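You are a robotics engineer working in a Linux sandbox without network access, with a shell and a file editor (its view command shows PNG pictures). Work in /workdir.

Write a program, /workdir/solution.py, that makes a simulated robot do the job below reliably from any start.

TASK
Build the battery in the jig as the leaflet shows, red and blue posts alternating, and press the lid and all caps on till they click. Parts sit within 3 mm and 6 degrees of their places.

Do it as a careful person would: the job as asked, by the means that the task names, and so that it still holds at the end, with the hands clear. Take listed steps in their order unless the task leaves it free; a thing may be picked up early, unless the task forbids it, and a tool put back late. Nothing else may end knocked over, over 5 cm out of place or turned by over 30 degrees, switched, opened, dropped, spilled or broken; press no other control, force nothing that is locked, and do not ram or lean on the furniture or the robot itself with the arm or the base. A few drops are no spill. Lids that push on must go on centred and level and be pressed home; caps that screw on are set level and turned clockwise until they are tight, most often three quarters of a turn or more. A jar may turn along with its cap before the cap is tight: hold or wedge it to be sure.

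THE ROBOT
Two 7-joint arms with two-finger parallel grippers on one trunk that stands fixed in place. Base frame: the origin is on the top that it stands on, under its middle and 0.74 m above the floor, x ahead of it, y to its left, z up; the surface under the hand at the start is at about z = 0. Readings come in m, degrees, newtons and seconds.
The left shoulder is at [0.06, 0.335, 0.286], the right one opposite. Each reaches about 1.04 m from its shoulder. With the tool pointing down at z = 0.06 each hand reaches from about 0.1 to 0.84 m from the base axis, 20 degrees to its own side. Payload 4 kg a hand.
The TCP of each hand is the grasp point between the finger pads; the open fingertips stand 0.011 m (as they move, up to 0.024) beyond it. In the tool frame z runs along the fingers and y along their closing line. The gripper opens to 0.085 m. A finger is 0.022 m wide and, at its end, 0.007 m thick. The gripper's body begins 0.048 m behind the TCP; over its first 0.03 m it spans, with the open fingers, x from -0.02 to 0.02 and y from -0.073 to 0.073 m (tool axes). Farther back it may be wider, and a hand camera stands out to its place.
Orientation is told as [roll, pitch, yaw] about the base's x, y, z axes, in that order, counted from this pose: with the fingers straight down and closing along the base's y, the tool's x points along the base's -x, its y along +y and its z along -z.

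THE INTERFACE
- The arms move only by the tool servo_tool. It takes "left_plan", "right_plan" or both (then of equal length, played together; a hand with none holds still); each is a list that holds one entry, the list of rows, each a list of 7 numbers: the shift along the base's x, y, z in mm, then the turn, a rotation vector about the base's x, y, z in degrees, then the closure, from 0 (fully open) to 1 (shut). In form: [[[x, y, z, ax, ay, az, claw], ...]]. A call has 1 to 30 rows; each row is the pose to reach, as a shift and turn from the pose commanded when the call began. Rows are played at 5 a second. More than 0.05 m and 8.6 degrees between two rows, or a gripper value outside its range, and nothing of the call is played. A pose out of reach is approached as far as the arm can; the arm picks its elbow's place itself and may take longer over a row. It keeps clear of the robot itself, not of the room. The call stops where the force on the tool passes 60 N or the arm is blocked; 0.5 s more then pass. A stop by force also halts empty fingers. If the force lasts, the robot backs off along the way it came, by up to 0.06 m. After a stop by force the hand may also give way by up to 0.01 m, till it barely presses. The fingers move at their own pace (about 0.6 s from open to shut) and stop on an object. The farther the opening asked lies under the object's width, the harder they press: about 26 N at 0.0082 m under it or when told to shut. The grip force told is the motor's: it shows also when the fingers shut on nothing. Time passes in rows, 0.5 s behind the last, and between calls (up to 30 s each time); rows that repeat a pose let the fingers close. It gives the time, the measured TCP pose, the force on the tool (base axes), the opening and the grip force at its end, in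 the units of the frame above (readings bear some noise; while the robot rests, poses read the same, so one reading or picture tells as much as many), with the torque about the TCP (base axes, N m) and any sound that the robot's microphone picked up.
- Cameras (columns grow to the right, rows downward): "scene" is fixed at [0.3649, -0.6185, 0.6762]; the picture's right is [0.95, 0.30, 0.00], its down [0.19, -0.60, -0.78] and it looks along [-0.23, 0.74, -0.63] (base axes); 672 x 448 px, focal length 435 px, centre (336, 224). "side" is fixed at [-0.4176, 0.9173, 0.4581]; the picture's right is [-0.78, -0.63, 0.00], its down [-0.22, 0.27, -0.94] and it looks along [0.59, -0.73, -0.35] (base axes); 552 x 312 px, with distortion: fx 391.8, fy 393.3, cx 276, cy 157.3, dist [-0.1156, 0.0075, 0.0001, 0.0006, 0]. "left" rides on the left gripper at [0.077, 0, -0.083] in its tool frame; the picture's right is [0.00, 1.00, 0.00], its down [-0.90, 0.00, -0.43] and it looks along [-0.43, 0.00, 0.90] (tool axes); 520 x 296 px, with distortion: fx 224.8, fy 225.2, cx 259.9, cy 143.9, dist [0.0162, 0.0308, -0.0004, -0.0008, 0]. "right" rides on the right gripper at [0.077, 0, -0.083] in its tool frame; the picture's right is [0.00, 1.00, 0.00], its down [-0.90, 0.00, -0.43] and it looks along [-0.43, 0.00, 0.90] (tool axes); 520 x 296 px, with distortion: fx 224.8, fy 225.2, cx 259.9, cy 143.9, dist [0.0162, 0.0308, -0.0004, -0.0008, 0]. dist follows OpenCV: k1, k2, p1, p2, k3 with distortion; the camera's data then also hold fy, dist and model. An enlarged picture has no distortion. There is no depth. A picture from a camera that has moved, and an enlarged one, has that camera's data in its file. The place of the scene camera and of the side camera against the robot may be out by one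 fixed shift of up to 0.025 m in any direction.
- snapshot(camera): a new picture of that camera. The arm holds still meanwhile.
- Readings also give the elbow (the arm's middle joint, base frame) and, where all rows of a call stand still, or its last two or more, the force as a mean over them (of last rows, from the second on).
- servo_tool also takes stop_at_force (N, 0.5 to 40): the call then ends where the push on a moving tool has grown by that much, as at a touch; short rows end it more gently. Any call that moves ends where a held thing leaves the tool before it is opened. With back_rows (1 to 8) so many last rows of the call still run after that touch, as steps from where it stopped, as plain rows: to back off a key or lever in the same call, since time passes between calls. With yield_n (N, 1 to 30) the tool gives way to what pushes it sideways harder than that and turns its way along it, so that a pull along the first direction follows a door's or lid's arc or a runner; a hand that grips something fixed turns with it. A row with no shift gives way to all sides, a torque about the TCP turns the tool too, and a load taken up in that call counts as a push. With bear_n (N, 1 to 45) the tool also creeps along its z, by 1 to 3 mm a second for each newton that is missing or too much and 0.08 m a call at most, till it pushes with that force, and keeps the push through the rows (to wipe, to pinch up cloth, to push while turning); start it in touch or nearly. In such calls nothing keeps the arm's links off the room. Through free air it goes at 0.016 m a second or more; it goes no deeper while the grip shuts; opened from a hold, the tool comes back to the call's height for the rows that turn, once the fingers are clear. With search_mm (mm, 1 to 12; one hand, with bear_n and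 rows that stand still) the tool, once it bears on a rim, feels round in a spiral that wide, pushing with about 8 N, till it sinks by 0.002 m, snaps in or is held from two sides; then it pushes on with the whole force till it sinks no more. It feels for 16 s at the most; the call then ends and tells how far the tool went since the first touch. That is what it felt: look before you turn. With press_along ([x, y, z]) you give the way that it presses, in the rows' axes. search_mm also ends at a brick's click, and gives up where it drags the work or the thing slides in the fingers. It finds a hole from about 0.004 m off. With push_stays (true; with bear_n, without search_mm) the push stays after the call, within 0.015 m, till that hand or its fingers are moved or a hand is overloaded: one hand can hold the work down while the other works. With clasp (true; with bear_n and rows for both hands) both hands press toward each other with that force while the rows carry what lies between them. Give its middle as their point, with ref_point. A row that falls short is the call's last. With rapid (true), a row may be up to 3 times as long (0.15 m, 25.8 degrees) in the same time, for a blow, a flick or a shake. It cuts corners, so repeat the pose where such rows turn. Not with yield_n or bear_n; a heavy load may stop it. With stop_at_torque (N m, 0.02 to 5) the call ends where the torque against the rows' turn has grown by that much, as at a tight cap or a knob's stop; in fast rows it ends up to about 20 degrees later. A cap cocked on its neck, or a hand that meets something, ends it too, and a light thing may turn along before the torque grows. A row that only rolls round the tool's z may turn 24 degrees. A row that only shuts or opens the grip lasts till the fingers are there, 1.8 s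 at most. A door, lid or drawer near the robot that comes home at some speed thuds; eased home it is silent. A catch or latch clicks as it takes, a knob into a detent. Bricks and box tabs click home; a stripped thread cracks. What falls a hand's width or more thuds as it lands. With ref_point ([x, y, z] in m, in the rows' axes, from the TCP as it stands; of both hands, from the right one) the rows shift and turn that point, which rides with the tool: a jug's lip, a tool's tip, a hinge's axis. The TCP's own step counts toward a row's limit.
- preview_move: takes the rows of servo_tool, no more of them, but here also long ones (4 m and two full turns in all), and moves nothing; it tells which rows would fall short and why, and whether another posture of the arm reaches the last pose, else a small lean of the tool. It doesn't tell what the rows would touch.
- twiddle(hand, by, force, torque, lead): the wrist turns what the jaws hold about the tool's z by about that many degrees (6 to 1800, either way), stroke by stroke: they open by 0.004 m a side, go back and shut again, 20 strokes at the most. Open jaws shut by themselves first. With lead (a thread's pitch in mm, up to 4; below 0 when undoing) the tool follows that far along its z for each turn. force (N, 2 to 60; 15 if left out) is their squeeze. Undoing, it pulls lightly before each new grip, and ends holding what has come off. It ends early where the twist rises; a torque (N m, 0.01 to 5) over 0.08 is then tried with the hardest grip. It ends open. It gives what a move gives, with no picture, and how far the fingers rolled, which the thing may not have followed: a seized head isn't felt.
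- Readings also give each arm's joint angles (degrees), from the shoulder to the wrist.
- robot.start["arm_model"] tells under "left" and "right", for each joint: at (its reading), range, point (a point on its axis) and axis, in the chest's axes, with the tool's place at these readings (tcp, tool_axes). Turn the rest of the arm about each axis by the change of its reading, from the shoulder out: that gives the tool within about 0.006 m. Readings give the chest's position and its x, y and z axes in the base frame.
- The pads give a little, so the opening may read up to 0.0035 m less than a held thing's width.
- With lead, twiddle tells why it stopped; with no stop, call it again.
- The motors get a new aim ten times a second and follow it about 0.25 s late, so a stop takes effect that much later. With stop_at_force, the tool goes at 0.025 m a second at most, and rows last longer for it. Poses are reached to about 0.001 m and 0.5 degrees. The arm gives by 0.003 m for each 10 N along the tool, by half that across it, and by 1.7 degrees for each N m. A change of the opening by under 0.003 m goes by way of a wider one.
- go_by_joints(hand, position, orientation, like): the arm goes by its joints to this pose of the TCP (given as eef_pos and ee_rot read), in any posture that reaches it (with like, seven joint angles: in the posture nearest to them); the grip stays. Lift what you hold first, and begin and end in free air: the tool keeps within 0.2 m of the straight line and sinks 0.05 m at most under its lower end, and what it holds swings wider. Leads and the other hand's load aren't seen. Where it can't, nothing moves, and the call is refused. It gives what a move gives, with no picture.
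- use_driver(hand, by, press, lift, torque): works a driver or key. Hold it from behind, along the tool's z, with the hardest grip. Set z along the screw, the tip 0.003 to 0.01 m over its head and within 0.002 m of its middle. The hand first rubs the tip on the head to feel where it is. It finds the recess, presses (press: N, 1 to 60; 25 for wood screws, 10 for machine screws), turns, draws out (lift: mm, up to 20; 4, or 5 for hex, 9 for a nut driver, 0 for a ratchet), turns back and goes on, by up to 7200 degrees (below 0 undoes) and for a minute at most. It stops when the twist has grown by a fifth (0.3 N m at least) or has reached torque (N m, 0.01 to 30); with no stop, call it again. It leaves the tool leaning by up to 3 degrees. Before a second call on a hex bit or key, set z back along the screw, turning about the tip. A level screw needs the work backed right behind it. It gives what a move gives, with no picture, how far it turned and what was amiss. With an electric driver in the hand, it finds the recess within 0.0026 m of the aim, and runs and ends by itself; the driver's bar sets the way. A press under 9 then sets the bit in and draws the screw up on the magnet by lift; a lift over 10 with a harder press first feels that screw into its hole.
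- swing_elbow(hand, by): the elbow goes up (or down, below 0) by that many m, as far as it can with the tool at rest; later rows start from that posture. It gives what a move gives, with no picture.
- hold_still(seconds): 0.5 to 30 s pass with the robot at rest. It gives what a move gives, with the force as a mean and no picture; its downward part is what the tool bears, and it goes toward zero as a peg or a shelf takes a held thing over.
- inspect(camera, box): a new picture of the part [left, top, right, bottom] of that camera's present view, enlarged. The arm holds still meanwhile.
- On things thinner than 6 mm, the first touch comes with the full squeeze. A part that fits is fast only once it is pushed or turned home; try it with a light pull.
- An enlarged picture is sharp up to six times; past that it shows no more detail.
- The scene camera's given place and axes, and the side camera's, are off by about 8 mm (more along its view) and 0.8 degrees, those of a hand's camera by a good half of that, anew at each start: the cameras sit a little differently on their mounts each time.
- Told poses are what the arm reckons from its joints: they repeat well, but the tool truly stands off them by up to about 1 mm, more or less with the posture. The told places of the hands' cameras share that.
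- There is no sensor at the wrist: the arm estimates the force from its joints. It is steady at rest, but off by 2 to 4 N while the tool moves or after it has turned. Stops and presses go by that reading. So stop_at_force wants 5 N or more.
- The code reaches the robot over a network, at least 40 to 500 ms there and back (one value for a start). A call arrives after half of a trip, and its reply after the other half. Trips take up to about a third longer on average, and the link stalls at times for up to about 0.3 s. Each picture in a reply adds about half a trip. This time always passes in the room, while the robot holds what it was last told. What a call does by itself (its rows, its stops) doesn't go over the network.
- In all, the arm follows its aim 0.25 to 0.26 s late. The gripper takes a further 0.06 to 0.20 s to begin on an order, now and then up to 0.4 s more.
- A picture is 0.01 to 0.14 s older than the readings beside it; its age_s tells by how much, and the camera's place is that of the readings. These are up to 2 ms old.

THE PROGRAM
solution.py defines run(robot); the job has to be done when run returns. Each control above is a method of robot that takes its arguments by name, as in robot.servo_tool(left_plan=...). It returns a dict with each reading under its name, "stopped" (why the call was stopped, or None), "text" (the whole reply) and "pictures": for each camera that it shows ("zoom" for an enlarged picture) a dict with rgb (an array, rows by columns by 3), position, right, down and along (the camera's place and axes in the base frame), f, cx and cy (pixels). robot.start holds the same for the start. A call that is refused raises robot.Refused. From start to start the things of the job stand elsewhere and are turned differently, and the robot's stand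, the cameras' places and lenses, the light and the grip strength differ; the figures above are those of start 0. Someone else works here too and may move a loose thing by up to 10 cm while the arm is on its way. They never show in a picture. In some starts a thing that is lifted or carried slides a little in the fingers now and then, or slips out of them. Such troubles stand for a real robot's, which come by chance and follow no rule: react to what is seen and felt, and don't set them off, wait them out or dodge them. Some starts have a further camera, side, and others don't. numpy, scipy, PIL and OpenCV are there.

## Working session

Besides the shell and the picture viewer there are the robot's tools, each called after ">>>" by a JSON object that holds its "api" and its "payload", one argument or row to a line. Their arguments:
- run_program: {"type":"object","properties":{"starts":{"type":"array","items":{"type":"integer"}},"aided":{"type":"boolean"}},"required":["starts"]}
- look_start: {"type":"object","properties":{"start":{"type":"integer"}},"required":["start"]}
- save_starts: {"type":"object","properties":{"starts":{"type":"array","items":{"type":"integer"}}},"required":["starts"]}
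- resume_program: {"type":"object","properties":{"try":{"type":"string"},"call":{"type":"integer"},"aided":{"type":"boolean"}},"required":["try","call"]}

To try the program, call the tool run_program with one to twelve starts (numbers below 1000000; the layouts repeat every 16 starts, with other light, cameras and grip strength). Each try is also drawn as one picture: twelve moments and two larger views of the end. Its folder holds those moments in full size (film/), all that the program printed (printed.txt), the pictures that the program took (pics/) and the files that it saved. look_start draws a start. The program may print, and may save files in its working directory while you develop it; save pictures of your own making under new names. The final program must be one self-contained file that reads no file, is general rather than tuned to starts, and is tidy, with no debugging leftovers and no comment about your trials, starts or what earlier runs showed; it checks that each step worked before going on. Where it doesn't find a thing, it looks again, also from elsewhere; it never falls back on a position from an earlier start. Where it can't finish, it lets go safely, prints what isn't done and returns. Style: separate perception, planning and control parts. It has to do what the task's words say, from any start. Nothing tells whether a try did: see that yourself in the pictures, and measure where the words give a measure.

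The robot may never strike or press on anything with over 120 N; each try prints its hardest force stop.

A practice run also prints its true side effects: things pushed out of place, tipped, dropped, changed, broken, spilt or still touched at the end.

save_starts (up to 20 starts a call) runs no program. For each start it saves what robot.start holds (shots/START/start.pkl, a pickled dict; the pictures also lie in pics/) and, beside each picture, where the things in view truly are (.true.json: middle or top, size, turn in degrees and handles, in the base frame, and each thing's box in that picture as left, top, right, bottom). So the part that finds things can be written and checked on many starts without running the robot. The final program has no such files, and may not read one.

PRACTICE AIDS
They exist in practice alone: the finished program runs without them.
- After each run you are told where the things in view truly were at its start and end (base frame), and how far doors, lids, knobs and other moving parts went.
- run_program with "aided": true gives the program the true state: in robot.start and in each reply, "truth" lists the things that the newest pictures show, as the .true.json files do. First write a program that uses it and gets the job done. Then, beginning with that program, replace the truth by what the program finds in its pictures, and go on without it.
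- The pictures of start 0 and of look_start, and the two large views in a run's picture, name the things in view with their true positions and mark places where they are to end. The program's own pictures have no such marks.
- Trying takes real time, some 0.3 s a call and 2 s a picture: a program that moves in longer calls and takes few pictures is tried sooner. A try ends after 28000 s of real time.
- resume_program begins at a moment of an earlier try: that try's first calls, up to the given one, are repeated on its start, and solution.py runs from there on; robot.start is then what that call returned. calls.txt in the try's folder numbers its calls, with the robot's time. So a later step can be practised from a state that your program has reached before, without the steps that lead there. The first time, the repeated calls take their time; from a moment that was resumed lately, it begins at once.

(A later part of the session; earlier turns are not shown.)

```bash
cd /workdir && cat src/f_job.py
```

```text
# ======================================================================================================
# The job
# ======================================================================================================

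class Hopeless(Exception):
    """The job cannot be carried on."""


class Scout:
    """Finds the things on the bench with the hands' cameras."""

    ARCS = (0.34, 0.42, 0.28, 0.5)

    def __init__(self, pilot, bench):
        self.pilot, self.bench = pilot, bench
        self.missing = []

    def sweep(self, radius):
        """Wide views from an arc round each arm's base."""
        views = []
        for arm in self.pilot.arms:
            roll = -120 * np.sign(arm.posture[5])
            tools = arm.chain.hovering(np.arange(-84, 109, 24) * arm.chain.outward, radius, Pilot.HIGH, 25, roll)
            for tool in tools[self.pilot.space(arm).clearance(tools, OPEN_HAND, 0.02) > 0.01]:
                if self.pilot.reach_viewpoint(arm, tool):
                    views.append(self.pilot.look(arm))
        return views

    def study(self, targets):
        """Takes enlarged views of each target from several sides."""
        pilot, failures = self.pilot, 0
        while failures < 4 and (wanting := [target for target in targets if len(target.views) < target.wanted]):
            offers = []
            for arm in pilot.arms:
                boxes = np.concatenate([self.bench.boxes(), pilot.other(arm).body()])
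                value, tool, shown = best_viewpoint(pilot.space(arm), arm.camera, wanting, boxes)
                offers.append((value * (1 if arm is pilot.busy else 0.3), arm, tool, shown))
            value, arm, tool, shown = max(offers, key=lambda offer: offer[0])
            if not shown:
                return
            if pilot.reach_viewpoint(arm, tool):
                for target in shown:
                    target.views.append(pilot.look(arm, target.point, target.radius))
            else:
                failures += 1

    def calibrate(self, case, views):
        """Finds where the case is and, from that, how the cameras are turned. Tells whether all views agree."""
        for reach in (8 * MM, 3 * MM):
            pose = level(case.pose[:3, 3] * [1, 1, 0], heading(case.pose))
            found = fit(CASE.shape, pose, views, np.concatenate([MAST, placed(pose, JIG)]), reach, ON_BENCH,
                        cameras=[arm.camera for arm in self.pilot.arms])
            case.pose = found.pose
        return found.support > 0.6

    def get_bearings(self):
        """Sweeps till the cameras are set right and agree on the case. Gives the case and the views."""
        views = []
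        for radius in self.ARCS:
            views += self.sweep(radius)
            if all([set_up_camera([view for view in views if view.camera is arm.camera], arm.width)
                    for arm in self.pilot.arms]):
                case = Thing(CASE, find_case(views).pose)
                if self.calibrate(case, views):
                    return self.bench.add(CASE, case.pose), views
        raise Hopeless('the case is not to be seen')

    def survey(self):
        """Finds the fixtures and the parts."""
        bench, (case, views) = self.bench, self.get_bearings()
        self.add_marked(views)
        self.add_trays(case, views)
        rims = [Target(apply(case.pose, [0, 0, 0.08]), 0.1, camera=arm.camera) for arm in self.pilot.arms]
        leads = self.new_leads(views, [])
        self.study(leads + rims)
        views += [view for target in rims for view in target.views]
        self.calibrate(case, views)
        case.pose = label_to_front(case.pose, views, MAST)
        for part in bench.loose(*LARGE_PARTS):
            part.pose = settled(part.kind, fit(part.kind.shape, part.pose, views, bench.screens(part), 5 * MM).pose)
        self.add_rack()
        self.follow_up(leads)
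        self.collect(views, leads)

    def add_new(self, kind, pose):
        """Adds a thing of a kind that is lacking, unless it is known already."""
        middle = apply(pose, kind.shape.middle)
        if self.bench.lacks(kind) and all(norm(other.middle - middle) > 8 * MM for other in self.bench.all(kind)):
            self.bench.add(kind, settled(kind, pose))

    def add_marked(self, views):
        """Adds the things with a red and a blue mark, if need be also from among the colours on the leaflet."""
        bench = self.bench
        for kind in (LEAFLET, *LARGE_PARTS):
            for ignored in ([], *zip(bench.all(LEAFLET))):
                if bench.lacks(kind):
                    for found in find_marked(kind, views, bench.in_sight(*ignored), bench.boxes()):
                        self.add_new(kind, found.pose)

    def add_trays(self, case, views):
        for kind in (CAP_TRAY, LINK_TRAY):
            found = find_tray(kind, views, case.pose, self.bench.boxes())
            if found.support > 0.25:
                self.bench.add(kind, found.pose)

    def add_rack(self):
        """The rack is under the groups that stand upright above the bench."""
        for group in self.bench.all(GROUP):
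            if group.pose[2, 3] > 2 * MM and angle_between(group.pose[:3, 2], UP) < 10:
                slot = self.bench.add(RACK_SLOT, level(group.pose[:3, 3] * [1, 1, 0], heading(group.pose)))
                group.pose = slot.pose @ shift(z=RACK_FLOOR * MM)

    def new_leads(self, views, examined):
        """The likeliest spots for the lacking parts, as targets to study."""
        bench, leads = self.bench, []
        for tint, (kinds, radius) in itertools.product([*HUES, *SHADES], ((LARGE_PARTS, 0.1), (SMALL_PARTS, 0.035))):
            kinds = [kind for kind in kinds if tint in kind.marks]
            if lacking := sum(kind.count - len(bench.all(kind)) for kind in kinds):
                done = [lead for lead in examined + leads if lead.kinds == kinds]
                rated = [(spot.votes - 5 * away, spot) for spot in find_spots(views, tint, bench.in_sight(), 0.9)
                         if (away := min(norm(thing.middle - spot.point) for thing in bench.things)) < 0.5
                         and all(norm(lead.point - spot.point) > radius / 3 for lead in done)]
                leads += [Target(spot.point, radius, spot=spot, kinds=kinds)
                          for _, spot in sorted(rated, key=lambda pair: -pair[0])[:lacking]]
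        return leads

    def follow_up(self, leads):
        """Adds the parts that show in the close views of the leads."""
        for lead in leads:
            if any(map(self.bench.lacks, lead.kinds)):
                find, needed = (find_small, 0.6) if lead.kinds[0] in SMALL_PARTS else (find_large, 0.66)
                kind, found = find(lead.kinds, lead.spot, lead.views, self.bench)
                if found.support > needed:
                    self.add_new(kind, found.pose)

    def track_leaflet(self, views):
        """Finds the leaflet anew, as it stands loose and may have been shifted."""
        for leaflet in self.bench.all(LEAFLET):
            x, y, yaw = np.mgrid[-2:3, -1:2, -2:3].reshape(3, -1)
            nearby, screens = leaflet.pose @ shift(0.02 * x, 0.02 * y) @ turn('z', 5 * yaw), self.bench.boxes(leaflet)
            stayed = best_fit(LEAFLET.shape, [leaflet.pose], views, screens, 2 * MM, freedom=ON_BENCH)
            shifted = best_fit(LEAFLET.shape, nearby, views, screens, 0.015, freedom=ON_BENCH)
            if shifted.support > max(stayed.support + 0.2, 0.66):
                leaflet.pose = settled(LEAFLET, shifted.pose)

    def collect(self, views, examined=()):
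        """Adds the lacking parts that show in some wide views."""
        self.track_leaflet(views)
        self.add_marked(views)
        examined = list(examined)
        for _ in range(3):
            leads = self.new_leads(views, examined)
            self.study(leads)
            self.follow_up(leads)
            examined += leads

    def forget(self, part):
        self.bench.things.remove(part)
        self.missing.append(part)

    def look_for(self, part):
        """Looks round the place where a part was lost, then at that very place, then all over the bench."""
        bench, kind, point = self.bench, part.kind, part.middle
        low, high = bounds(bench.boxes())
        under = ((low < point + 0.01) & (high > point - 0.01))[:, :2].all(1) & (high[:, 2] < 0.14)
        target = Target(np.r_[point[:2], high[under, 2].max(initial=0)], 0.15)
        self.study([target])
        self.collect(target.views)
        if bench.lacks(kind) and target.views:
            found = fit(kind.shape, part.pose, target.views, bench.boxes(), 5 * MM, backdrop=bench.backdrop(kind))
            if found.support > 0.75:
                self.add_new(kind, found.pose)
        if bench.lacks(kind):
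            self.collect(self.sweep(self.ARCS[0]))

    def search(self, kind):
        """Looks for the parts that were lost, and all over the bench while none of this kind is known."""
        while self.missing:
            self.look_for(self.missing.pop())
        for radius in np.roll(self.ARCS, -1):
            if not self.bench.loose(kind):
                self.collect(self.sweep(radius))
        if not self.bench.loose(kind):
            raise Hopeless(f'no {kind.name} is to be seen')

    def refit(self, arm, thing, likely, freedom, about=None, possible=()):
        """A thing's pose in one picture from where the hand is, if it shows near a likely or a possible one."""
        shape, bench = thing.kind.shape, self.bench
        view = self.pilot.look(arm, thing.middle, shape.radius + 0.012)
        backdrop = np.concatenate([bench.backdrop(thing.kind, thing), placed(arm.tool, arm.hand()[:len(FINGERS)])])
        pose, needed = None, 0.6
        for poses in (likely, possible):
            if len(poses) and needed < 0.83:
                found = best_fit(shape, poses, [view], bench.screens(thing), 5 * MM, 8, backdrop, freedom=freedom,
                                 about=about)
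                if found.support > needed:
                    pose = without_spin(found.pose, thing.pose) if thing.kind.round else found.pose
                needed = max(found.support + 0.08, 0.64)
        return pose

    def check(self, arm, part, *other_poses):
        """Makes sure that a part lies before the hand about as believed."""
        x, y = np.mgrid[-8:9:4, -8:9:4].reshape(2, -1) * MM
        pose = self.refit(arm, part, [part.pose, *other_poses], spread(6, 6, 0.3, 0.3, 0.3, 10),
                          possible=shift(x, y) @ part.pose)
        if pose is None:
            raise Lost(part, 'is not where it was')
        part.pose = settled(part.kind, pose)

    def check_hold(self, arm):
        """Finds how the part lies in the fingers; it may have slid or turned between them."""
        part, pinch = arm.load, arm.tool @ shift(z=fingertip(arm.width) - 4 * MM)
        x, z, swung, twisted = np.c_[np.mgrid[-8:9:4, -8:9:4, -60:61:10, 0:1].reshape(4, -1),
                                     np.mgrid[-4:5:4, -4:5:4, -10:11:10, -18:19:6].reshape(4, -1)]
        slid = pinch @ shift(x * MM, 0, z * MM) @ turn('y', swung) @ inverse(pinch) @ part.pose @ turn('z', twisted)
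        pose = self.refit(arm, part, [part.pose], spread(2, 1, 2, 1.5, 8, 1.5), pinch, slid)
        if pose is not None:
            part.pose, arm.hold = pose, inverse(arm.tool) @ pose
        return pose is not None

    def check_base(self, arm, base):
        """Tells the motion by which the case or the lid seems off its believed pose, as this arm now stands."""
        pose = self.refit(arm, base, [base.pose], spread(3, 3, 0.5, 0.05, 0.05, 2))
        return np.eye(4) if pose is None else pose @ inverse(base.pose)


class Fitter:
    """Brings a part to one seat."""

    STEPS = 30
    EASY, AWKWARD = 8.0, 16.0

    def __init__(self, pilot, scout, bench, seat):
        self.pilot, self.scout, self.bench, self.seat = pilot, scout, bench, seat
        self.kind, self.place = seat.kind, bench.place_of(seat)
        self.detours = None
        self.clicks, self.pressings, self.fumbles, self.doubts = pilot.clicks, 0, 0, 0

    def fill(self):
        if not any(self.attempt(self.advance) for _ in range(self.STEPS)):
            raise Hopeless(f'the {self.seat.name} does not go in')

    def attempt(self, step, *arguments):
        try:
            return step(*arguments)
        except (Trouble, self.pilot.robot.Refused) as trouble:
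            print(f'{self.seat.name}: {trouble}')
            self.detours = None
            if isinstance(trouble, Lost):
                self.scout.forget(trouble.part)

    def advance(self):
        """Takes the next step towards filling the seat, by how things now stand. Tells whether it is filled."""
        for arm in self.pilot.arms:
            if arm.load:
                return self.deliver(arm)
        self.scout.search(self.kind)
        part = min(self.bench.loose(self.kind), key=lambda part: distance(part.pose, self.place))
        if self.kind.press and part.within(self.place, 6 * MM, self.kind.rise - 4 * MM, 15):
            self.pressings += 1
            self.secure(part)
            filled = self.pilot.clicks > self.clicks or self.pressings > 2 and part.within(self.place)
        else:
            filled = part.within(self.place)
        if filled:
            part.seat = self.seat
        return filled or self.fetch()

    def ways(self, detours, *without):
        """The ways straight to the seat, or also those by a new grip on the bench."""
        spaces = self.pilot.spaces(*without)
        if not detours:
            return Ways(self.kind, [self.place], spaces)
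        if not self.detours:
            self.detours = Ways(self.kind, [self.place, *resting_poses(self.kind, self.bench, spaces)], spaces)
        return self.detours

    def fetch(self):
        """Picks up a part that lies loose on the battery, or else the one that is easiest to bring to the seat."""
        parts = self.bench.loose(self.kind)
        astray = [part for part in parts if self.bench.on_battery(part)]
        for detours, step, good in ((False, 15, self.EASY), (True, 15, self.AWKWARD), (True, 5, np.inf)):
            ways = self.ways(detours, *astray)
            move = min((best_move(self.pilot.spaces(part), part, grips_for(self.kind, step), ways.onward)
                        for part in astray or parts), key=lambda move: move.cost)
            if move.cost < good:
                self.fumbles += 1
                if self.fumbles % 5 == 0:
                    self.drag(move.part)
                return self.take(self.pilot.arms[move.arm], move.part, move.tool, move.width)
        self.drag((astray or parts)[0])
        raise Hopeless(f'no hand gets at a {self.kind.name}')

    def drag(self, part):
        """Slides a part out of a corner where the fingers cannot close on it, if there is a way."""
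        move, slide = best_drag(self.pilot.spaces(part), part)
        if move.cost == np.inf:
            return
        arm = self.pilot.arms[move.arm]
        arm.opening = 0.0
        with self.pilot.visit(arm, move.tool, move.tool @ BACK):
            arm.feel(move.tool, then_down=0.012)
            pressing = moved(arm.tool, -3 * MM * UP)
            arm.feel(pressing, moved(pressing, slide), force=20.0)
        arm.feel(arm.tool @ BACK)
        raise Lost(part, 'has been slid out of a corner')

    def take(self, arm, part, tool, width):
        grip, space = inverse(part.pose) @ tool, self.pilot.space(arm, part)
        arm.opening = wide = width + 2 * finger_spare(space, tool, width)
        with self.pilot.visit(arm, tool, tool @ BACK):
            self.scout.check(arm, part)
            planned, tool = tool, part.pose @ grip
            if not slight_change(space, planned, tool):
                return
            arm.feel(tool @ shift(z=-0.025), tool)
            if distance(arm.tool, tool) > 2.5 * MM:
                raise Trouble('the fingers met something on their way to the part')
            arm.set_fingers(0.0)
            if abs((found := arm.width) - width) > 3.5 * MM:
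                arm.set_fingers(wide)
                raise Lost(part, 'has gone') if found < EMPTY else Trouble('the fingers did not close as planned')
            arm.load, arm.hold = part, inverse(arm.tool) @ part.pose
            if arm.feel(moved(tool, free_lift(space, tool, arm.hand(), part) * UP), force=20.0):
                arm.let_go(wide)
                raise Trouble('the part does not come up')
        self.fumbles = self.doubts = 0

    def deliver(self, arm):
        """Takes the held part to the seat, or to the bench for a new grip."""
        for detours, good in ((False, self.EASY), (True, np.inf)):
            offers = self.ways(detours).places(self.pilot.space(arm), arm.hold, arm.width)
            cost, k, tool = min(offers[self.doubts >= 3:], default=(np.inf, 0, None))
            if cost < good and self.doubts < 6:
                return self.put(arm, tool, None if k else self.bench.all(self.seat.base)[0])
        raise Lost(self.pilot.set_aside(arm), 'was held badly and has been set down')

    def put(self, arm, tool, base):
        """Sets the held part into the seat on its base, or on the bench if no base is given."""
        part, goal, space = arm.load, tool @ arm.hold, self.pilot.space(arm)
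        with self.pilot.visit(arm, tool, moved(tool, (self.kind.rise + HOVER) * UP)):
            self.doubts += 1
            if not self.scout.check_hold(arm) and base:
                raise Trouble('the part does not show in the fingers as it should')
            seeming = self.scout.check_base(arm, base) if base else np.eye(4)
            planned, tool = tool, seeming @ goal @ inverse(arm.hold)
            if not slight_change(space, planned, tool):
                return
            self.lower(arm, tool, base)
            if base and self.kind.press and self.pilot.clicks <= self.clicks:
                arm.push(self.kind.press)
            arm.let_go(arm.width + 2 * np.clip(finger_spare(space, arm.tool, arm.width), 2.5 * MM, 4.5 * MM))
            part.pose = settled(self.kind, moved(seeming @ goal, (part.pose[2, 3] - goal[2, 3]) * UP))
            arm.glide(arm.tool @ BACK)
        if self.kind is LID and arm.hold[2, 2] > 0:
            raise Lost(part, 'has been turned up from its back')
        self.scout.check(arm, part, seeming @ goal)
        part.pose = inverse(seeming) @ part.pose

    def lower(self, arm, tool, base):
        """Lowers the held part till it bears, and makes sure that it has entered its seat."""
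        rise = self.kind.rise
        if not arm.feel(moved(tool, (rise + HOVER / 2) * UP), moved(tool, rise * UP)):
            arm.feel(moved(tool, (rise - 2 * MM) * UP), moved(tool, 3 * MM * UP), then_down=0.012)
        if base and arm.tool[2, 3] - tool[2, 3] > 8 * MM:
            arm.feel_round(10.0)
        if arm.tool[2, 3] - tool[2, 3] > 8 * MM:
            raise Trouble('the part came down on something')

    def secure(self, part):
        """Presses the part, and the earlier ones that may have come loose under it, while a click is missing."""
        earlier = [other for other in self.bench.things if other.seat and other.kind.press]
        parts = [part] + sorted(earlier, key=lambda other: other.kind is not LID)
        for harder, other in itertools.product((2, 10, 2), parts):
            if self.pilot.clicks < len(parts):
                self.press(other, other.kind.press + harder * min(self.pressings, 2))

    def press(self, part, force):
        """Presses a part home with the shut fingertips, if a hand gets at it."""
        move = best_press(self.pilot.spaces(part), part)
        if move.cost == np.inf:
            return
        arm = self.pilot.arms[move.arm]
        arm.opening = 0.0
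        with self.pilot.visit(arm, move.tool, move.tool @ BACK):
            arm.feel(moved(move.tool, 3 * MM * UP), then_down=0.015)
            arm.push(force)
            part.pose = moved(part.pose, (arm.tool[2, 3] - move.tool[2, 3] + MM) * UP)
            arm.glide(move.tool @ BACK)
        self.scout.check(arm, part, level(part.pose[:3, 3], heading(part.pose)))


def restore_leaflet(pilot, scout, leaflet, home):
    """Slides the leaflet back towards its first pose if falling parts have shifted it far."""
    for _ in range(3):
        target = Target(apply(leaflet.pose, [0, 0, 0.06]), 0.25)
        scout.study([target])
        scout.track_leaflet(target.views)
        if norm(leaflet.middle - apply(home, LEAFLET.shape.middle)) < 0.035 and turn_between(leaflet.pose, home) < 20:
            return
        spaces, goal = pilot.spaces(leaflet), between(leaflet.pose, home, np.array([0.7]))
        move = best_move(spaces, leaflet, grips_for(LEAFLET, 5), Ways(LEAFLET, goal, spaces).onward)
        if move.cost == np.inf:
            break
        arm = pilot.arms[move.arm]
        arm.opening = wide = 0.03
        with contextlib.suppress(Trouble), pilot.visit(arm, move.tool, move.tool @ BACK):
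            if not arm.feel(move.tool):
                arm.set_fingers(0.0)
                with contextlib.suppress(Trouble):
                    arm.feel(goal[0] @ inverse(leaflet.pose) @ move.tool, force=15.0)
                leaflet.pose = arm.tool @ inverse(move.tool) @ leaflet.pose
                arm.set_fingers(wide)
            arm.glide(arm.tool @ BACK)
    print('The leaflet may be out of its place.')


def run(robot):
    bench, steps = Bench(), leaflet_steps()
    pilot = Pilot(robot, bench)
    scout = Scout(pilot, bench)
    try:
        pilot.get_ready()
        scout.survey()
        homes = [(leaflet, leaflet.pose) for leaflet in bench.all(LEAFLET)]
        for _ in range(2 * len(steps)):
            if empty := bench.empty(steps):
                Fitter(pilot, scout, bench, empty[0]).fill()
        for leaflet, home in homes:
            restore_leaflet(pilot, scout, leaflet, home)
    except (Hopeless, Trouble, robot.Refused) as reason:
        print(f'Stopped: {reason}.')
    pilot.withdraw()
    silent = sum(seat.kind.press > 0 for seat in steps) - pilot.clicks
    if empty := bench.empty(steps):
        print(f'Not done: {", ".join(seat.name for seat in empty)}.')
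    elif silent > 0:
        print(f'Not done: all parts are in place, but {silent} of the lid and caps gave no lasting click.')
    else:
        print('The battery is built.')
```

```bash
cd /workdir && cat src/d_planning.py
```

```text
# ======================================================================================================
# Planning
# ======================================================================================================

class Chain:
    """One arm with its elbow at the top. Its own hand does not enter the guard round its column.

    A posture lists azimuth, shoulder, elbow, twist, bend and roll.
    """

    UPPER, FORE, HAND = 0.4208, 0.3143, 0.3095
    LOW = np.array([-165, 2, 15, -120, 12, -184])
    HIGH = np.array([165, 115, 142, 120, 112, 184])
    PACE = np.array([30, 30, 40, 45, 45, 45])

    def __init__(self, shoulder):
        self.shoulder = shoulder
        self.outward = np.sign(shoulder[1])
        self.column, self.guard = (placed(frame(shoulder * [1, 1, 0]), boxes) for boxes in (COLUMN, COLUMN_GUARD))
        stations = itertools.product(range(-112, 113, 14), (0.22, 0.32, 0.42, 0.52, 0.62), (0.16, 0.25, 0.35), (0, 25),
                                     range(-150, 151, 60))
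        lattice = self.hovering(*np.array(list(stations)).T)
        self.viewpoints = lattice[self.slack(self.posture(lattice)) > 10]

    def hovering(self, azimuth, radius, height, lean=0.0, roll=0.0):
        """Tool poses round the arm's base; without a roll the camera is on the outer side."""
        return (frame(self.shoulder * [1, 1, 0]) @ turn('z', azimuth) @ shift(radius, 0, height)
                @ turn('z', roll) @ turn('x', 180) @ turn('y', lean))

    def parked(self, roll=0.0):
        return self.hovering(60 * self.outward, 0.46, 0.35, roll=roll)

    def posture(self, tool, near_roll=0.0):
        wrist = tool[..., :3, 3] - self.HAND * tool[..., :3, 2] - self.shoulder
        fold = (norm(wrist) ** 2 - self.UPPER ** 2 - self.FORE ** 2) / (2 * self.UPPER * self.FORE)
        elbow = np.arccos(np.clip(fold, -1, 1))
        shoulder = (np.arctan2(norm(wrist[..., :2]), wrist[..., 2])
                    - np.arctan2(self.FORE * np.sin(elbow), self.UPPER + self.FORE * np.cos(elbow)))
        azimuth = np.arctan2(wrist[..., 1], wrist[..., 0])
        hand = turn('y', -np.degrees(shoulder + elbow)) @ turn('z', -np.degrees(azimuth)) @ tool
        twist = np.arctan2(hand[..., 1, 2], hand[..., 0, 2])
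        bend = np.arccos(np.clip(hand[..., 2, 2], -1, 1))
        roll = np.radians(near_roll + wrap(np.degrees(np.arctan2(-hand[..., 2, 1], hand[..., 2, 0])) - near_roll))
        return np.degrees(np.stack([azimuth, shoulder, elbow, twist, bend, roll], -1))

    def forward(self, posture):
        """The elbow's place and the tool's pose."""
        azimuth, shoulder, elbow, twist, bend, roll = np.moveaxis(posture, -1, 0)
        upper = frame(self.shoulder) @ turn('z', azimuth) @ turn('y', shoulder) @ shift(z=self.UPPER)
        fore = upper @ turn('y', elbow) @ shift(z=self.FORE)
        tool = fore @ turn('z', twist) @ turn('y', bend) @ shift(z=self.HAND) @ turn('z', roll + 180)
        return upper[..., :3, 3], tool

    def slack(self, posture):
        return np.minimum(posture - self.LOW, self.HIGH - posture).min(-1)

    def seconds(self, a, b):
        return norm((a - b) / self.PACE)

    def links(self, elbow, tool):
        wrist = tool[..., :3, 3] - self.HAND * tool[..., :3, 2]
        return together(rod(self.shoulder, elbow, 0.06), rod(elbow, wrist, 0.052))

    def body(self, tool, hand, elbow=None):
        elbow = self.forward(self.posture(tool))[0] if elbow is None else elbow
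        return np.concatenate([self.column, self.links(elbow, tool), placed(tool, hand)])


class Space:
    """The room that one arm has among the obstacles, with its posture and the poses at which it has failed."""

    ROOMY = 0.035
    CRUISE = (0.07, 0.14)

    def __init__(self, chain, obstacles, hazards, now, shunned):
        self.chain, self.obstacles, self.hazards, self.now, self.shunned = chain, obstacles, hazards, now, shunned

    def clearance(self, tools, hand, far, slack=0.0):
        """How far the arm keeps from everything at each tool pose; below zero where it cannot be."""
        postures = self.chain.posture(tools)
        hand = placed(tools, hand)
        links = self.chain.links(self.chain.forward(postures)[0], tools)
        least = np.where(self.chain.slack(postures) > slack, bounds(hand)[0][..., 2].min(1), -1.0)
        able = least > 0
        least[able] = np.minimum(gaps(hand[able], np.concatenate([self.obstacles, self.chain.guard]), far),
                                 gaps(links[able], self.obstacles, far))
        return least

    def shunning(self, tools):
        """For each tool pose a cost for the arm's failures near it."""
        failed = np.reshape(self.shunned, (-1, 1, 4, 4))
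        return 8 * np.maximum(1 - distance(tools, failed) / 0.1 - turn_between(tools, failed) / 30, 0).sum(0)

    def leg(self, a, b, step):
        return self.chain.forward(np.linspace(a, b, int(np.abs(b - a).max() / step) + 3))[1]

    def leg_cost(self, a, b, hand, allowed):
        tools = self.leg(a, b, 2.0)[1:-1]
        clear = self.clearance(tools, hand, self.ROOMY, -np.inf)
        if clear.min() < allowed:
            return np.inf
        boxes = placed(tools, hand)
        height, load = bounds(boxes)[0][..., 2].min(1), boxes[:, len(OPEN_HAND):]
        risk = 25 * (1 - clear / self.ROOMY) ** 2 + 8 * np.maximum(1 - height / self.CRUISE[0], 0)
        if load.size:
            risk += 30 * np.maximum(height - self.CRUISE[1], 0) + 6 * (gaps(load, self.hazards, MM) < 0)
        return 0.2 + self.chain.seconds(a, b) * (1 + risk.mean())

    def waypoints(self, posture):
        """Postures over one end of a way, and high ones all round the arm's base."""
        chain, end = self.chain, self.chain.forward(posture)[1]
        away = unit((end[:3, 3] - chain.shoulder) * [1, 1, 0])
        poses = [moved(end, up * UP + out * away)
                 for up in (0.0, 0.04, 0.09, 0.16, 0.26) for out in (-0.07, 0.0, 0.07) if up or out]
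        poses += [end @ shift(z=-back) for back in (0.05, 0.11, 0.17)]
        for radius, height in ((0.32, 0.2), (0.33, 0.25), (0.38, 0.36)):
            poses += list(chain.hovering(np.arange(-100, 101, 25), radius, height, roll=-posture[5]))
        postures = chain.posture(np.array(poses), posture[5])
        return postures[chain.slack(postures) > min(chain.slack(posture) - 3, 0)]

    def explore(self, ends, hand, allowed):
        """Postures along some clear way between two, found by growing a tree from each; none if these do not meet."""
        chain, random, trees = self.chain, np.random.default_rng(0), [[[end]] for end in ends]
        for _ in range(1500):
            aim = trees[0][random.integers(len(trees[0]))][-1] + random.normal(0, random.uniform(3, 50), 6)
            aim = np.clip(aim, chain.LOW, chain.HIGH)
            for tree in trees:
                branch = tree[chain.seconds(np.array([branch[-1] for branch in tree]), aim).argmin()]
                postures = np.linspace(branch[-1], aim, int(np.abs(aim - branch[-1]).max() / 0.7) + 3)
                wanted = np.minimum(allowed + 0.01 * chain.seconds(postures, branch[0]), 0.008)
                clear = self.clearance(chain.forward(postures)[1], hand, 0.01, -np.inf) > wanted
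                aim = postures[-1 if clear.all() else int(0.7 * clear.argmin())]
                tree.append([*branch, aim])
            if clear.all():
                return np.array(trees[0][-1][1:] + trees[1][-1][1:])
            trees.reverse()
        return np.zeros((0, 6))

    def cheapest(self, nodes, hand, allowed):
        """The best way from the first posture to the second by way of the others, or None."""
        costs = 0.2 + self.chain.seconds(nodes[:, None], nodes[None])
        known = set()
        while True:
            total, towards = dijkstra(costs, indices=1, return_predecessors=True)
            if not np.isfinite(total[0]):
                return None
            legs = [(0, towards[0])]
            while legs[-1][1] != 1:
                legs.append((legs[-1][1], towards[legs[-1][1]]))
            if known.issuperset(legs):
                return np.concatenate([self.leg(nodes[a], nodes[b], 0.5) for a, b in legs])
            for a, b in set(legs) - known:
                costs[a, b] = costs[b, a] = self.leg_cost(nodes[a], nodes[b], hand, allowed)
                known |= {(a, b), (b, a)}

    def route(self, goal, hand):
        """Closely spaced tool poses along a clear way, or None."""
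        ends = [self.now, self.chain.posture(goal)]
        nodes = np.concatenate([ends, *map(self.waypoints, ends)])
        clear = self.clearance(self.chain.forward(nodes)[1], hand, self.ROOMY, -np.inf)
        allowed = np.clip(clear[:2].min() - MM, -0.02, 0)
        nodes = nodes[(clear > 0) | (np.arange(len(nodes)) < 2)]
        way = self.cheapest(nodes, hand, allowed)
        if way is None and clear[:2].min() > allowed:
            return self.cheapest(np.concatenate([nodes, self.explore(ends, hand, allowed)]), hand, allowed)
        return way


# ---- Where to look from -------------------------------------------------------------------------------

@dataclass(eq=False)
class Target:
    """A place that is to be seen from several sides; a camera that is named is to be turned well between views.

    A lead is a target at a coloured spot, which may belong to a part of some kinds.
    """

    point: np.ndarray
    radius: float
    wanted: int = 3
    camera: Camera = None
    spot: Spot = None
    kinds: list = None
    views: list = field(default_factory=list)

    def worth(self, camera, lenses):
        sight = lenses[:, :3, 3] - self.point
        novelty = np.full(len(lenses), float(self.camera in (None, camera)))
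        for view in self.views:
            novelty = np.minimum(novelty, turn_between(lenses, view.pose) / 110 if self.camera
                                 else angle_between(sight, view.eye - self.point) / 35)
        return (novelty > 0.45) * (angle_between(sight, UP) < 55) * (novelty * np.minimum(0.33 / norm(sight), 1)) ** 2


def best_viewpoint(space, camera, targets, boxes):
    """The value and the tool pose of the arm's best next view, and the targets that it shows."""
    chain, points = space.chain, np.array([target.point for target in targets])
    tools, lenses = chain.viewpoints, camera.lens(chain.viewpoints)
    pixels, depth = camera.pixels(tools, points)
    margin = (np.array([target.radius for target in targets]) * 0.8 * camera.focal / depth)[..., None]
    gains = np.stack([target.worth(camera, lenses) for target in targets], 1)
    gains *= space.shunning(tools)[:, None] == 0
    gains *= ((pixels > margin) & (pixels < camera.size * [1, 0.72] - margin)).all(-1)
    efforts = 4 + chain.seconds(chain.posture(tools), space.now)
    probes = (points[:, None] + np.array([[0, 0, 8], [7, 0, 4], [-7, 0, 4], [0, 7, 4], [0, -7, 4]]) * MM).reshape(-1, 3)
    best = (0.0, None, [])
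    for tried, k in enumerate(np.argsort(-gains.sum(1) / efforts)):
        if gains[k].sum() / efforts[k] <= best[0] * (1 + tried / 200):
            break
        hiding = np.concatenate([boxes, chain.body(tools[k], FINGERS)])
        share = 1 - blocked(probes, lenses[k, :3, 3], hiding).any(0).reshape(len(points), -1).mean(1)
        gain = gains[k] * (share > 0.7) * share ** 5
        if gain.sum() / efforts[k] > best[0] and space.clearance(tools[[k]], OPEN_HAND, 0.03)[0] > 0.02:
            best = (gain.sum() / efforts[k], tools[k], [t for t, g in zip(targets, gain) if g > 0.3 * gain.max()])
    return best


# ---- How to hold a part, and where to take it ---------------------------------------------------------

BACK = shift(z=-0.05)
HOVER, LEAST_LIFT = 0.02, 0.006
SPARES = np.array([6, 4.5, 3, 1.5]) * MM


@dataclass
class Grips:
    """Ways to hold a part: the tool's poses in the part's frame, with the fingers' widths and the costs."""

    poses: np.ndarray
    widths: np.ndarray
    costs: np.ndarray = 0.0


@functools.cache
def grips_for(kind, step=15):
    """The grips that put enough of the pads on a part and keep the rest of the hand off it."""
    spin, lean, flip, side, depth = np.array(list(itertools.product(
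        range(0, 15, step) if kind.round else [0], range(-180, 180, step), [0] if len(kind.spins) > 1 else [0, 180],
        (0, -4, 4, -8, 8), (-1, 1, 3.5, 8)))).T
    found = []
    for pinch in kind.pinches:
        tip = fingertip(pinch.width)
        tools = turn('y', 180 + lean) @ turn('z', flip) @ shift(side * MM, 0, depth * MM - tip)
        patch = np.mgrid[-1:1:9j, 0:1, -1:1:15j].reshape(3, -1).T * [pinch.patch[0], 0, pinch.patch[1]] * MM
        x, _, z = ((patch - tools[:, None, :3, 3]) @ tools[:, :3, :3]).T
        covered = ((np.abs(x) < 10 * MM) & (z < tip - 0.5 * MM)).mean(0)
        tools = turn('z', spin) @ pinch.pose @ tools
        hands = placed(tools @ shift(z=1.5 * MM), hand_boxes(pinch.width + 5 * MM, 0.0))
        good = (covered > 0.3) & (gaps(hands, kind.boxes, MM) > 0)
        costs = pinch.cost - 4 * np.log(covered + 1e-9) + 0.05 * np.abs(side)
        found.append((tools[good], np.full(good.sum(), pinch.width), costs[good]))
    return Grips(*map(np.concatenate, zip(*found)))


def pokes(point, leans):
    """The ways to set the shut fingertips down on a point."""
    yaw, lean, roll = np.array(list(itertools.product(range(0, 360, 15), leans, range(0, 360, 90)))).T
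    tools = turn('z', yaw) @ turn('x', 180 + lean) @ turn('z', roll)
    touching = np.sign(-tools[:, 2, :3].round(3)) * [8 * MM, 7 * MM, fingertip(0)]
    return Grips(moved(tools @ frame(-touching), point + MM * UP), np.zeros(len(tools)), lean / 5)


def finger_spare(space, tool, width):
    """How far the fingers can open on each side of a part."""
    clear = space.clearance(np.array([tool] * len(SPARES)), hand_boxes(width, SPARES), 1.5 * MM)
    return SPARES[np.argmax(clear > clear[-1] - 0.2 * MM)]


def slight_change(space, planned, tool):
    """Whether a corrected tool pose is near the planned one and still leaves room for the wrist."""
    room = space.clearance(np.array([tool, tool @ BACK]), OPEN_HAND[len(FINGERS):], MM, -5)
    return distance(planned, tool) < 7 * MM and turn_between(planned, tool) < 8 and room.min() > -4 * MM


def needed_lift(kind, pose):
    return LEAST_LIFT if kind.lowest(pose) < MM else kind.rise + HOVER


def free_lift(space, tool, hand, part):
    """How far the hand is to take a part straight up."""
    lifts = np.linspace(needed_lift(part.kind, part.pose), part.kind.rise + HOVER, 6)
    clear = space.clearance(moved(tool, lifts[:, None] * UP), hand, 6 * MM)
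    return lifts[np.argmin(np.r_[clear > clear[0] - 0.5 * MM, False]) - 1]


def rate(space, kind, pose, grips):
    """For each grip the cost of taking or leaving a part at a pose, and the tool's best pose for that."""
    chain, every = space.chain, pose @ kind.spins[:, None] @ grips.poses
    spin, grip = np.nonzero(every[..., 2, 2] < -0.2)
    for retreat, lift in ((np.eye(4), 0), (BACK, 0), (np.eye(4), needed_lift(kind, pose))):
        free = space.clearance(moved(every[spin, grip] @ retreat, lift * UP),
                               hand_boxes(grips.widths, SPARES[-1])[grip], 0.1 * MM) > 0
        spin, grip = spin[free], grip[free]
    tools, wide = every[spin, grip], hand_boxes(grips.widths, SPARES[1])[grip]
    postures, hands = chain.posture(tools), placed(tools, wide)
    overhang = norm((apply(pose, kind.shape.middle) - (tools @ shift(z=0.02))[:, :3, 3])[:, :2])
    costs = np.full(every.shape[:2], np.inf)
    costs[spin, grip] = (
        1.2 * (angle_between(tools[:, :3, 2], -UP) / 45) ** 2
        + (angle_between(tools[:, :3, 2] - 0.6 * tools[:, :3, 0], -UP) / 65) ** 4
        + 3 * np.maximum(1 - chain.slack(postures) / 12, 0) ** 2
        + 0.08 * chain.seconds(postures, space.now)
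        + 2.5 * (gaps(hands[:, :len(FINGERS)], space.obstacles, 0.1 * MM) < 0)
        + 2 * (1 - gaps(hands[:, len(FINGERS):], space.obstacles, 0.008) / 0.008)
        + 2 * (1 - gaps(hands[:, -1:], space.obstacles, 0.04) / 0.04) ** 2
        + 4 * (1 - gaps(hands, chain.guard, 0.008) / 0.008) ** 2
        + 0.3 * np.maximum(-chain.outward * postures[:, 0] - 115, 0)
        + 300 * np.maximum(overhang - 0.015, 0)
        + space.shunning(tools))
    return costs.min(0), every[costs.argmin(0), np.arange(len(grips.poses))]


def roomy_places(kind, bench, spaces):
    """Places of the bench where a part can be set down, by either arm or both."""
    known = np.array(bench.haunts)
    x, y = np.mgrid[0.1:0.5:0.02, known[:, 1].min():known[:, 1].max():0.02].reshape(2, -1)
    points = np.c_[x, y, 0 * x]
    obstacles = np.concatenate([spaces[0].obstacles, spaces[0].chain.column])
    funnel = together(rod(points, points + 0.03 * UP, 0.0), rod(points + 0.13 * UP, points + 0.2 * UP, 0.06))
    room = np.minimum(gaps(funnel[:, :1], obstacles, 0.07), gaps(funnel[:, 1:], obstacles, 0.07))
    awkward = np.array([np.maximum(np.abs(norm((points - space.chain.shoulder)[:, :2]) - 0.4) - 0.08, 0) ** 2
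                        for space in spaces])
    best = {np.argmax(room - cost) for cost in (*awkward, awkward.max(0))}
    return [points[k] for k in sorted(best) if room[k] > kind.shape.radius / 2]


def resting_poses(kind, bench, spaces):
    """The poses in which a part can be set down for a new grip."""
    poses = np.array([level(point + 4 * MM * UP, yaw) @ rest
                      for point in roomy_places(kind, bench, spaces) for rest in kind.rests
                      for yaw in ([0] if kind.round and abs(rest[2, 2]) > 0.9 else range(0, 360, 45))])
    poses = poses.reshape(-1, 4, 4)
    return poses[gaps(placed(poses, kind.boxes), spaces[0].obstacles, 4 * MM) > 3 * MM]


@dataclass
class Move:
    """One arm's next visit: the tool's pose there, and the fingers' width on the part."""

    cost: float
    arm: int = None
    tool: np.ndarray = None
    width: float = None
    part: Thing = None


def best_move(spaces, part, grips, onward=lambda space, grips: 0.0):
    """The cheapest grip on a part as it lies, given what the grips of an arm will cost from then on."""
    moves = [Move(np.inf)]
    for arm, space in enumerate(spaces):
        costs, tools = rate(space, part.kind, part.pose, grips)
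        able = np.isfinite(costs)
        if able.any():
            costs, widths = (costs + grips.costs)[able], grips.widths[able]
            costs += onward(space, Grips(grips.poses[able], widths))
            moves.append(Move(costs.min(), arm, tools[able][costs.argmin()], widths[costs.argmin()], part))
    return min(moves, key=lambda move: move.cost)


def best_press(spaces, part):
    """The cheapest way to press a part home."""
    return best_move(spaces, part, pokes(np.multiply(part.kind.button, MM), (0, 10, 20)))


def ranked_slides(spaces, part):
    """The shifts by which a part is free to slide, each with a cost for how cramped the part then lies."""
    obstacles = np.concatenate([spaces[0].obstacles, spaces[0].chain.column])
    for slide in 0.04 * ALL_ROUND[:, :3, 0]:
        poses = moved(part.pose, np.linspace(0, 1, 5)[:, None] * slide + 2 * MM * UP)
        clear = gaps(placed(poses, part.kind.boxes), obstacles, 0.1 * MM)
        if clear.min() > clear[0] - MM:
            end = part.middle + slide
            room = sum(gaps(rod(end + up * UP, end + (up + MM) * UP, 0.0)[None, None], obstacles, 0.04 + up / 2)[0]
                       for up in (0, 0.04, 0.1))
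            grip = best_move(spaces, Thing(part.kind, moved(part.pose, slide)), grips_for(part.kind))
            yield slide, min(grip.cost, 25) - 150 * room


def best_drag(spaces, part):
    """The cheapest way to slide a part towards the open under a fingertip: the move, and the shift."""
    top = np.r_[part.middle[:2], 2 * part.middle[2] - part.kind.lowest(part.pose)]
    offers = [(Move(np.inf), None)]
    for ahead, (slide, cramped) in itertools.product((0, 4, 8), ranked_slides(spaces, part)):
        ways = pokes(top + ahead * MM * unit(slide), range(0, 79, 6))
        for arm, space in enumerate(spaces):
            able = np.ones(len(ways.poses), bool)
            for retreat, share in itertools.product((np.eye(4), BACK), (0, 0.5, 1)):
                able[able] = space.clearance(moved(ways.poses[able] @ retreat, share * slide), SHUT_HAND, MM) > 0
            seconds = space.chain.seconds(space.chain.posture(ways.poses), space.now)
            costs = np.where(able, ways.costs + seconds + space.shunning(ways.poses) + cramped + 3 * ahead, np.inf)
            offers.append((Move(costs.min(), arm, ways.poses[costs.argmin()], 0.0, part), slide))
    return min(offers, key=lambda offer: offer[0].cost)


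class Ways:
    """The cheapest ways to bring parts of a kind to the first of some poses, if need be by way of the others."""

    NEW_GRIP = 3.0

    def __init__(self, kind, poses, spaces):
        self.kind, self.poses, self.remaining = kind, poses, np.zeros(1)
        if len(poses) > 1:
            grips = grips_for(kind)
            tables = np.array([[rate(space, kind, pose, grips)[0] for space in spaces] for pose in poses])
            carries = np.array([(table + tables + grips.costs).min((1, 2)) for table in tables])
            self.remaining = dijkstra(carries + self.NEW_GRIP, indices=0)

    def onward(self, space, grips):
        return np.min([rate(space, self.kind, pose, grips)[0] + remaining
                       for pose, remaining in zip(self.poses, self.remaining) if np.isfinite(remaining)], axis=0)

    def places(self, space, hold, width):
        """For a held part and each pose: the cost of leaving it there, the pose's number, and the tool's pose."""
        grip = Grips(inverse(hold)[None], np.array([width]))
        offers = []
        for k, pose in enumerate(self.poses):
            (cost,), (tool,) = rate(space, self.kind, moved(pose, 2 * MM * UP), grip)
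            offers.append((cost + self.remaining[k], k, moved(tool, -2 * MM * UP)))
        return offers
```

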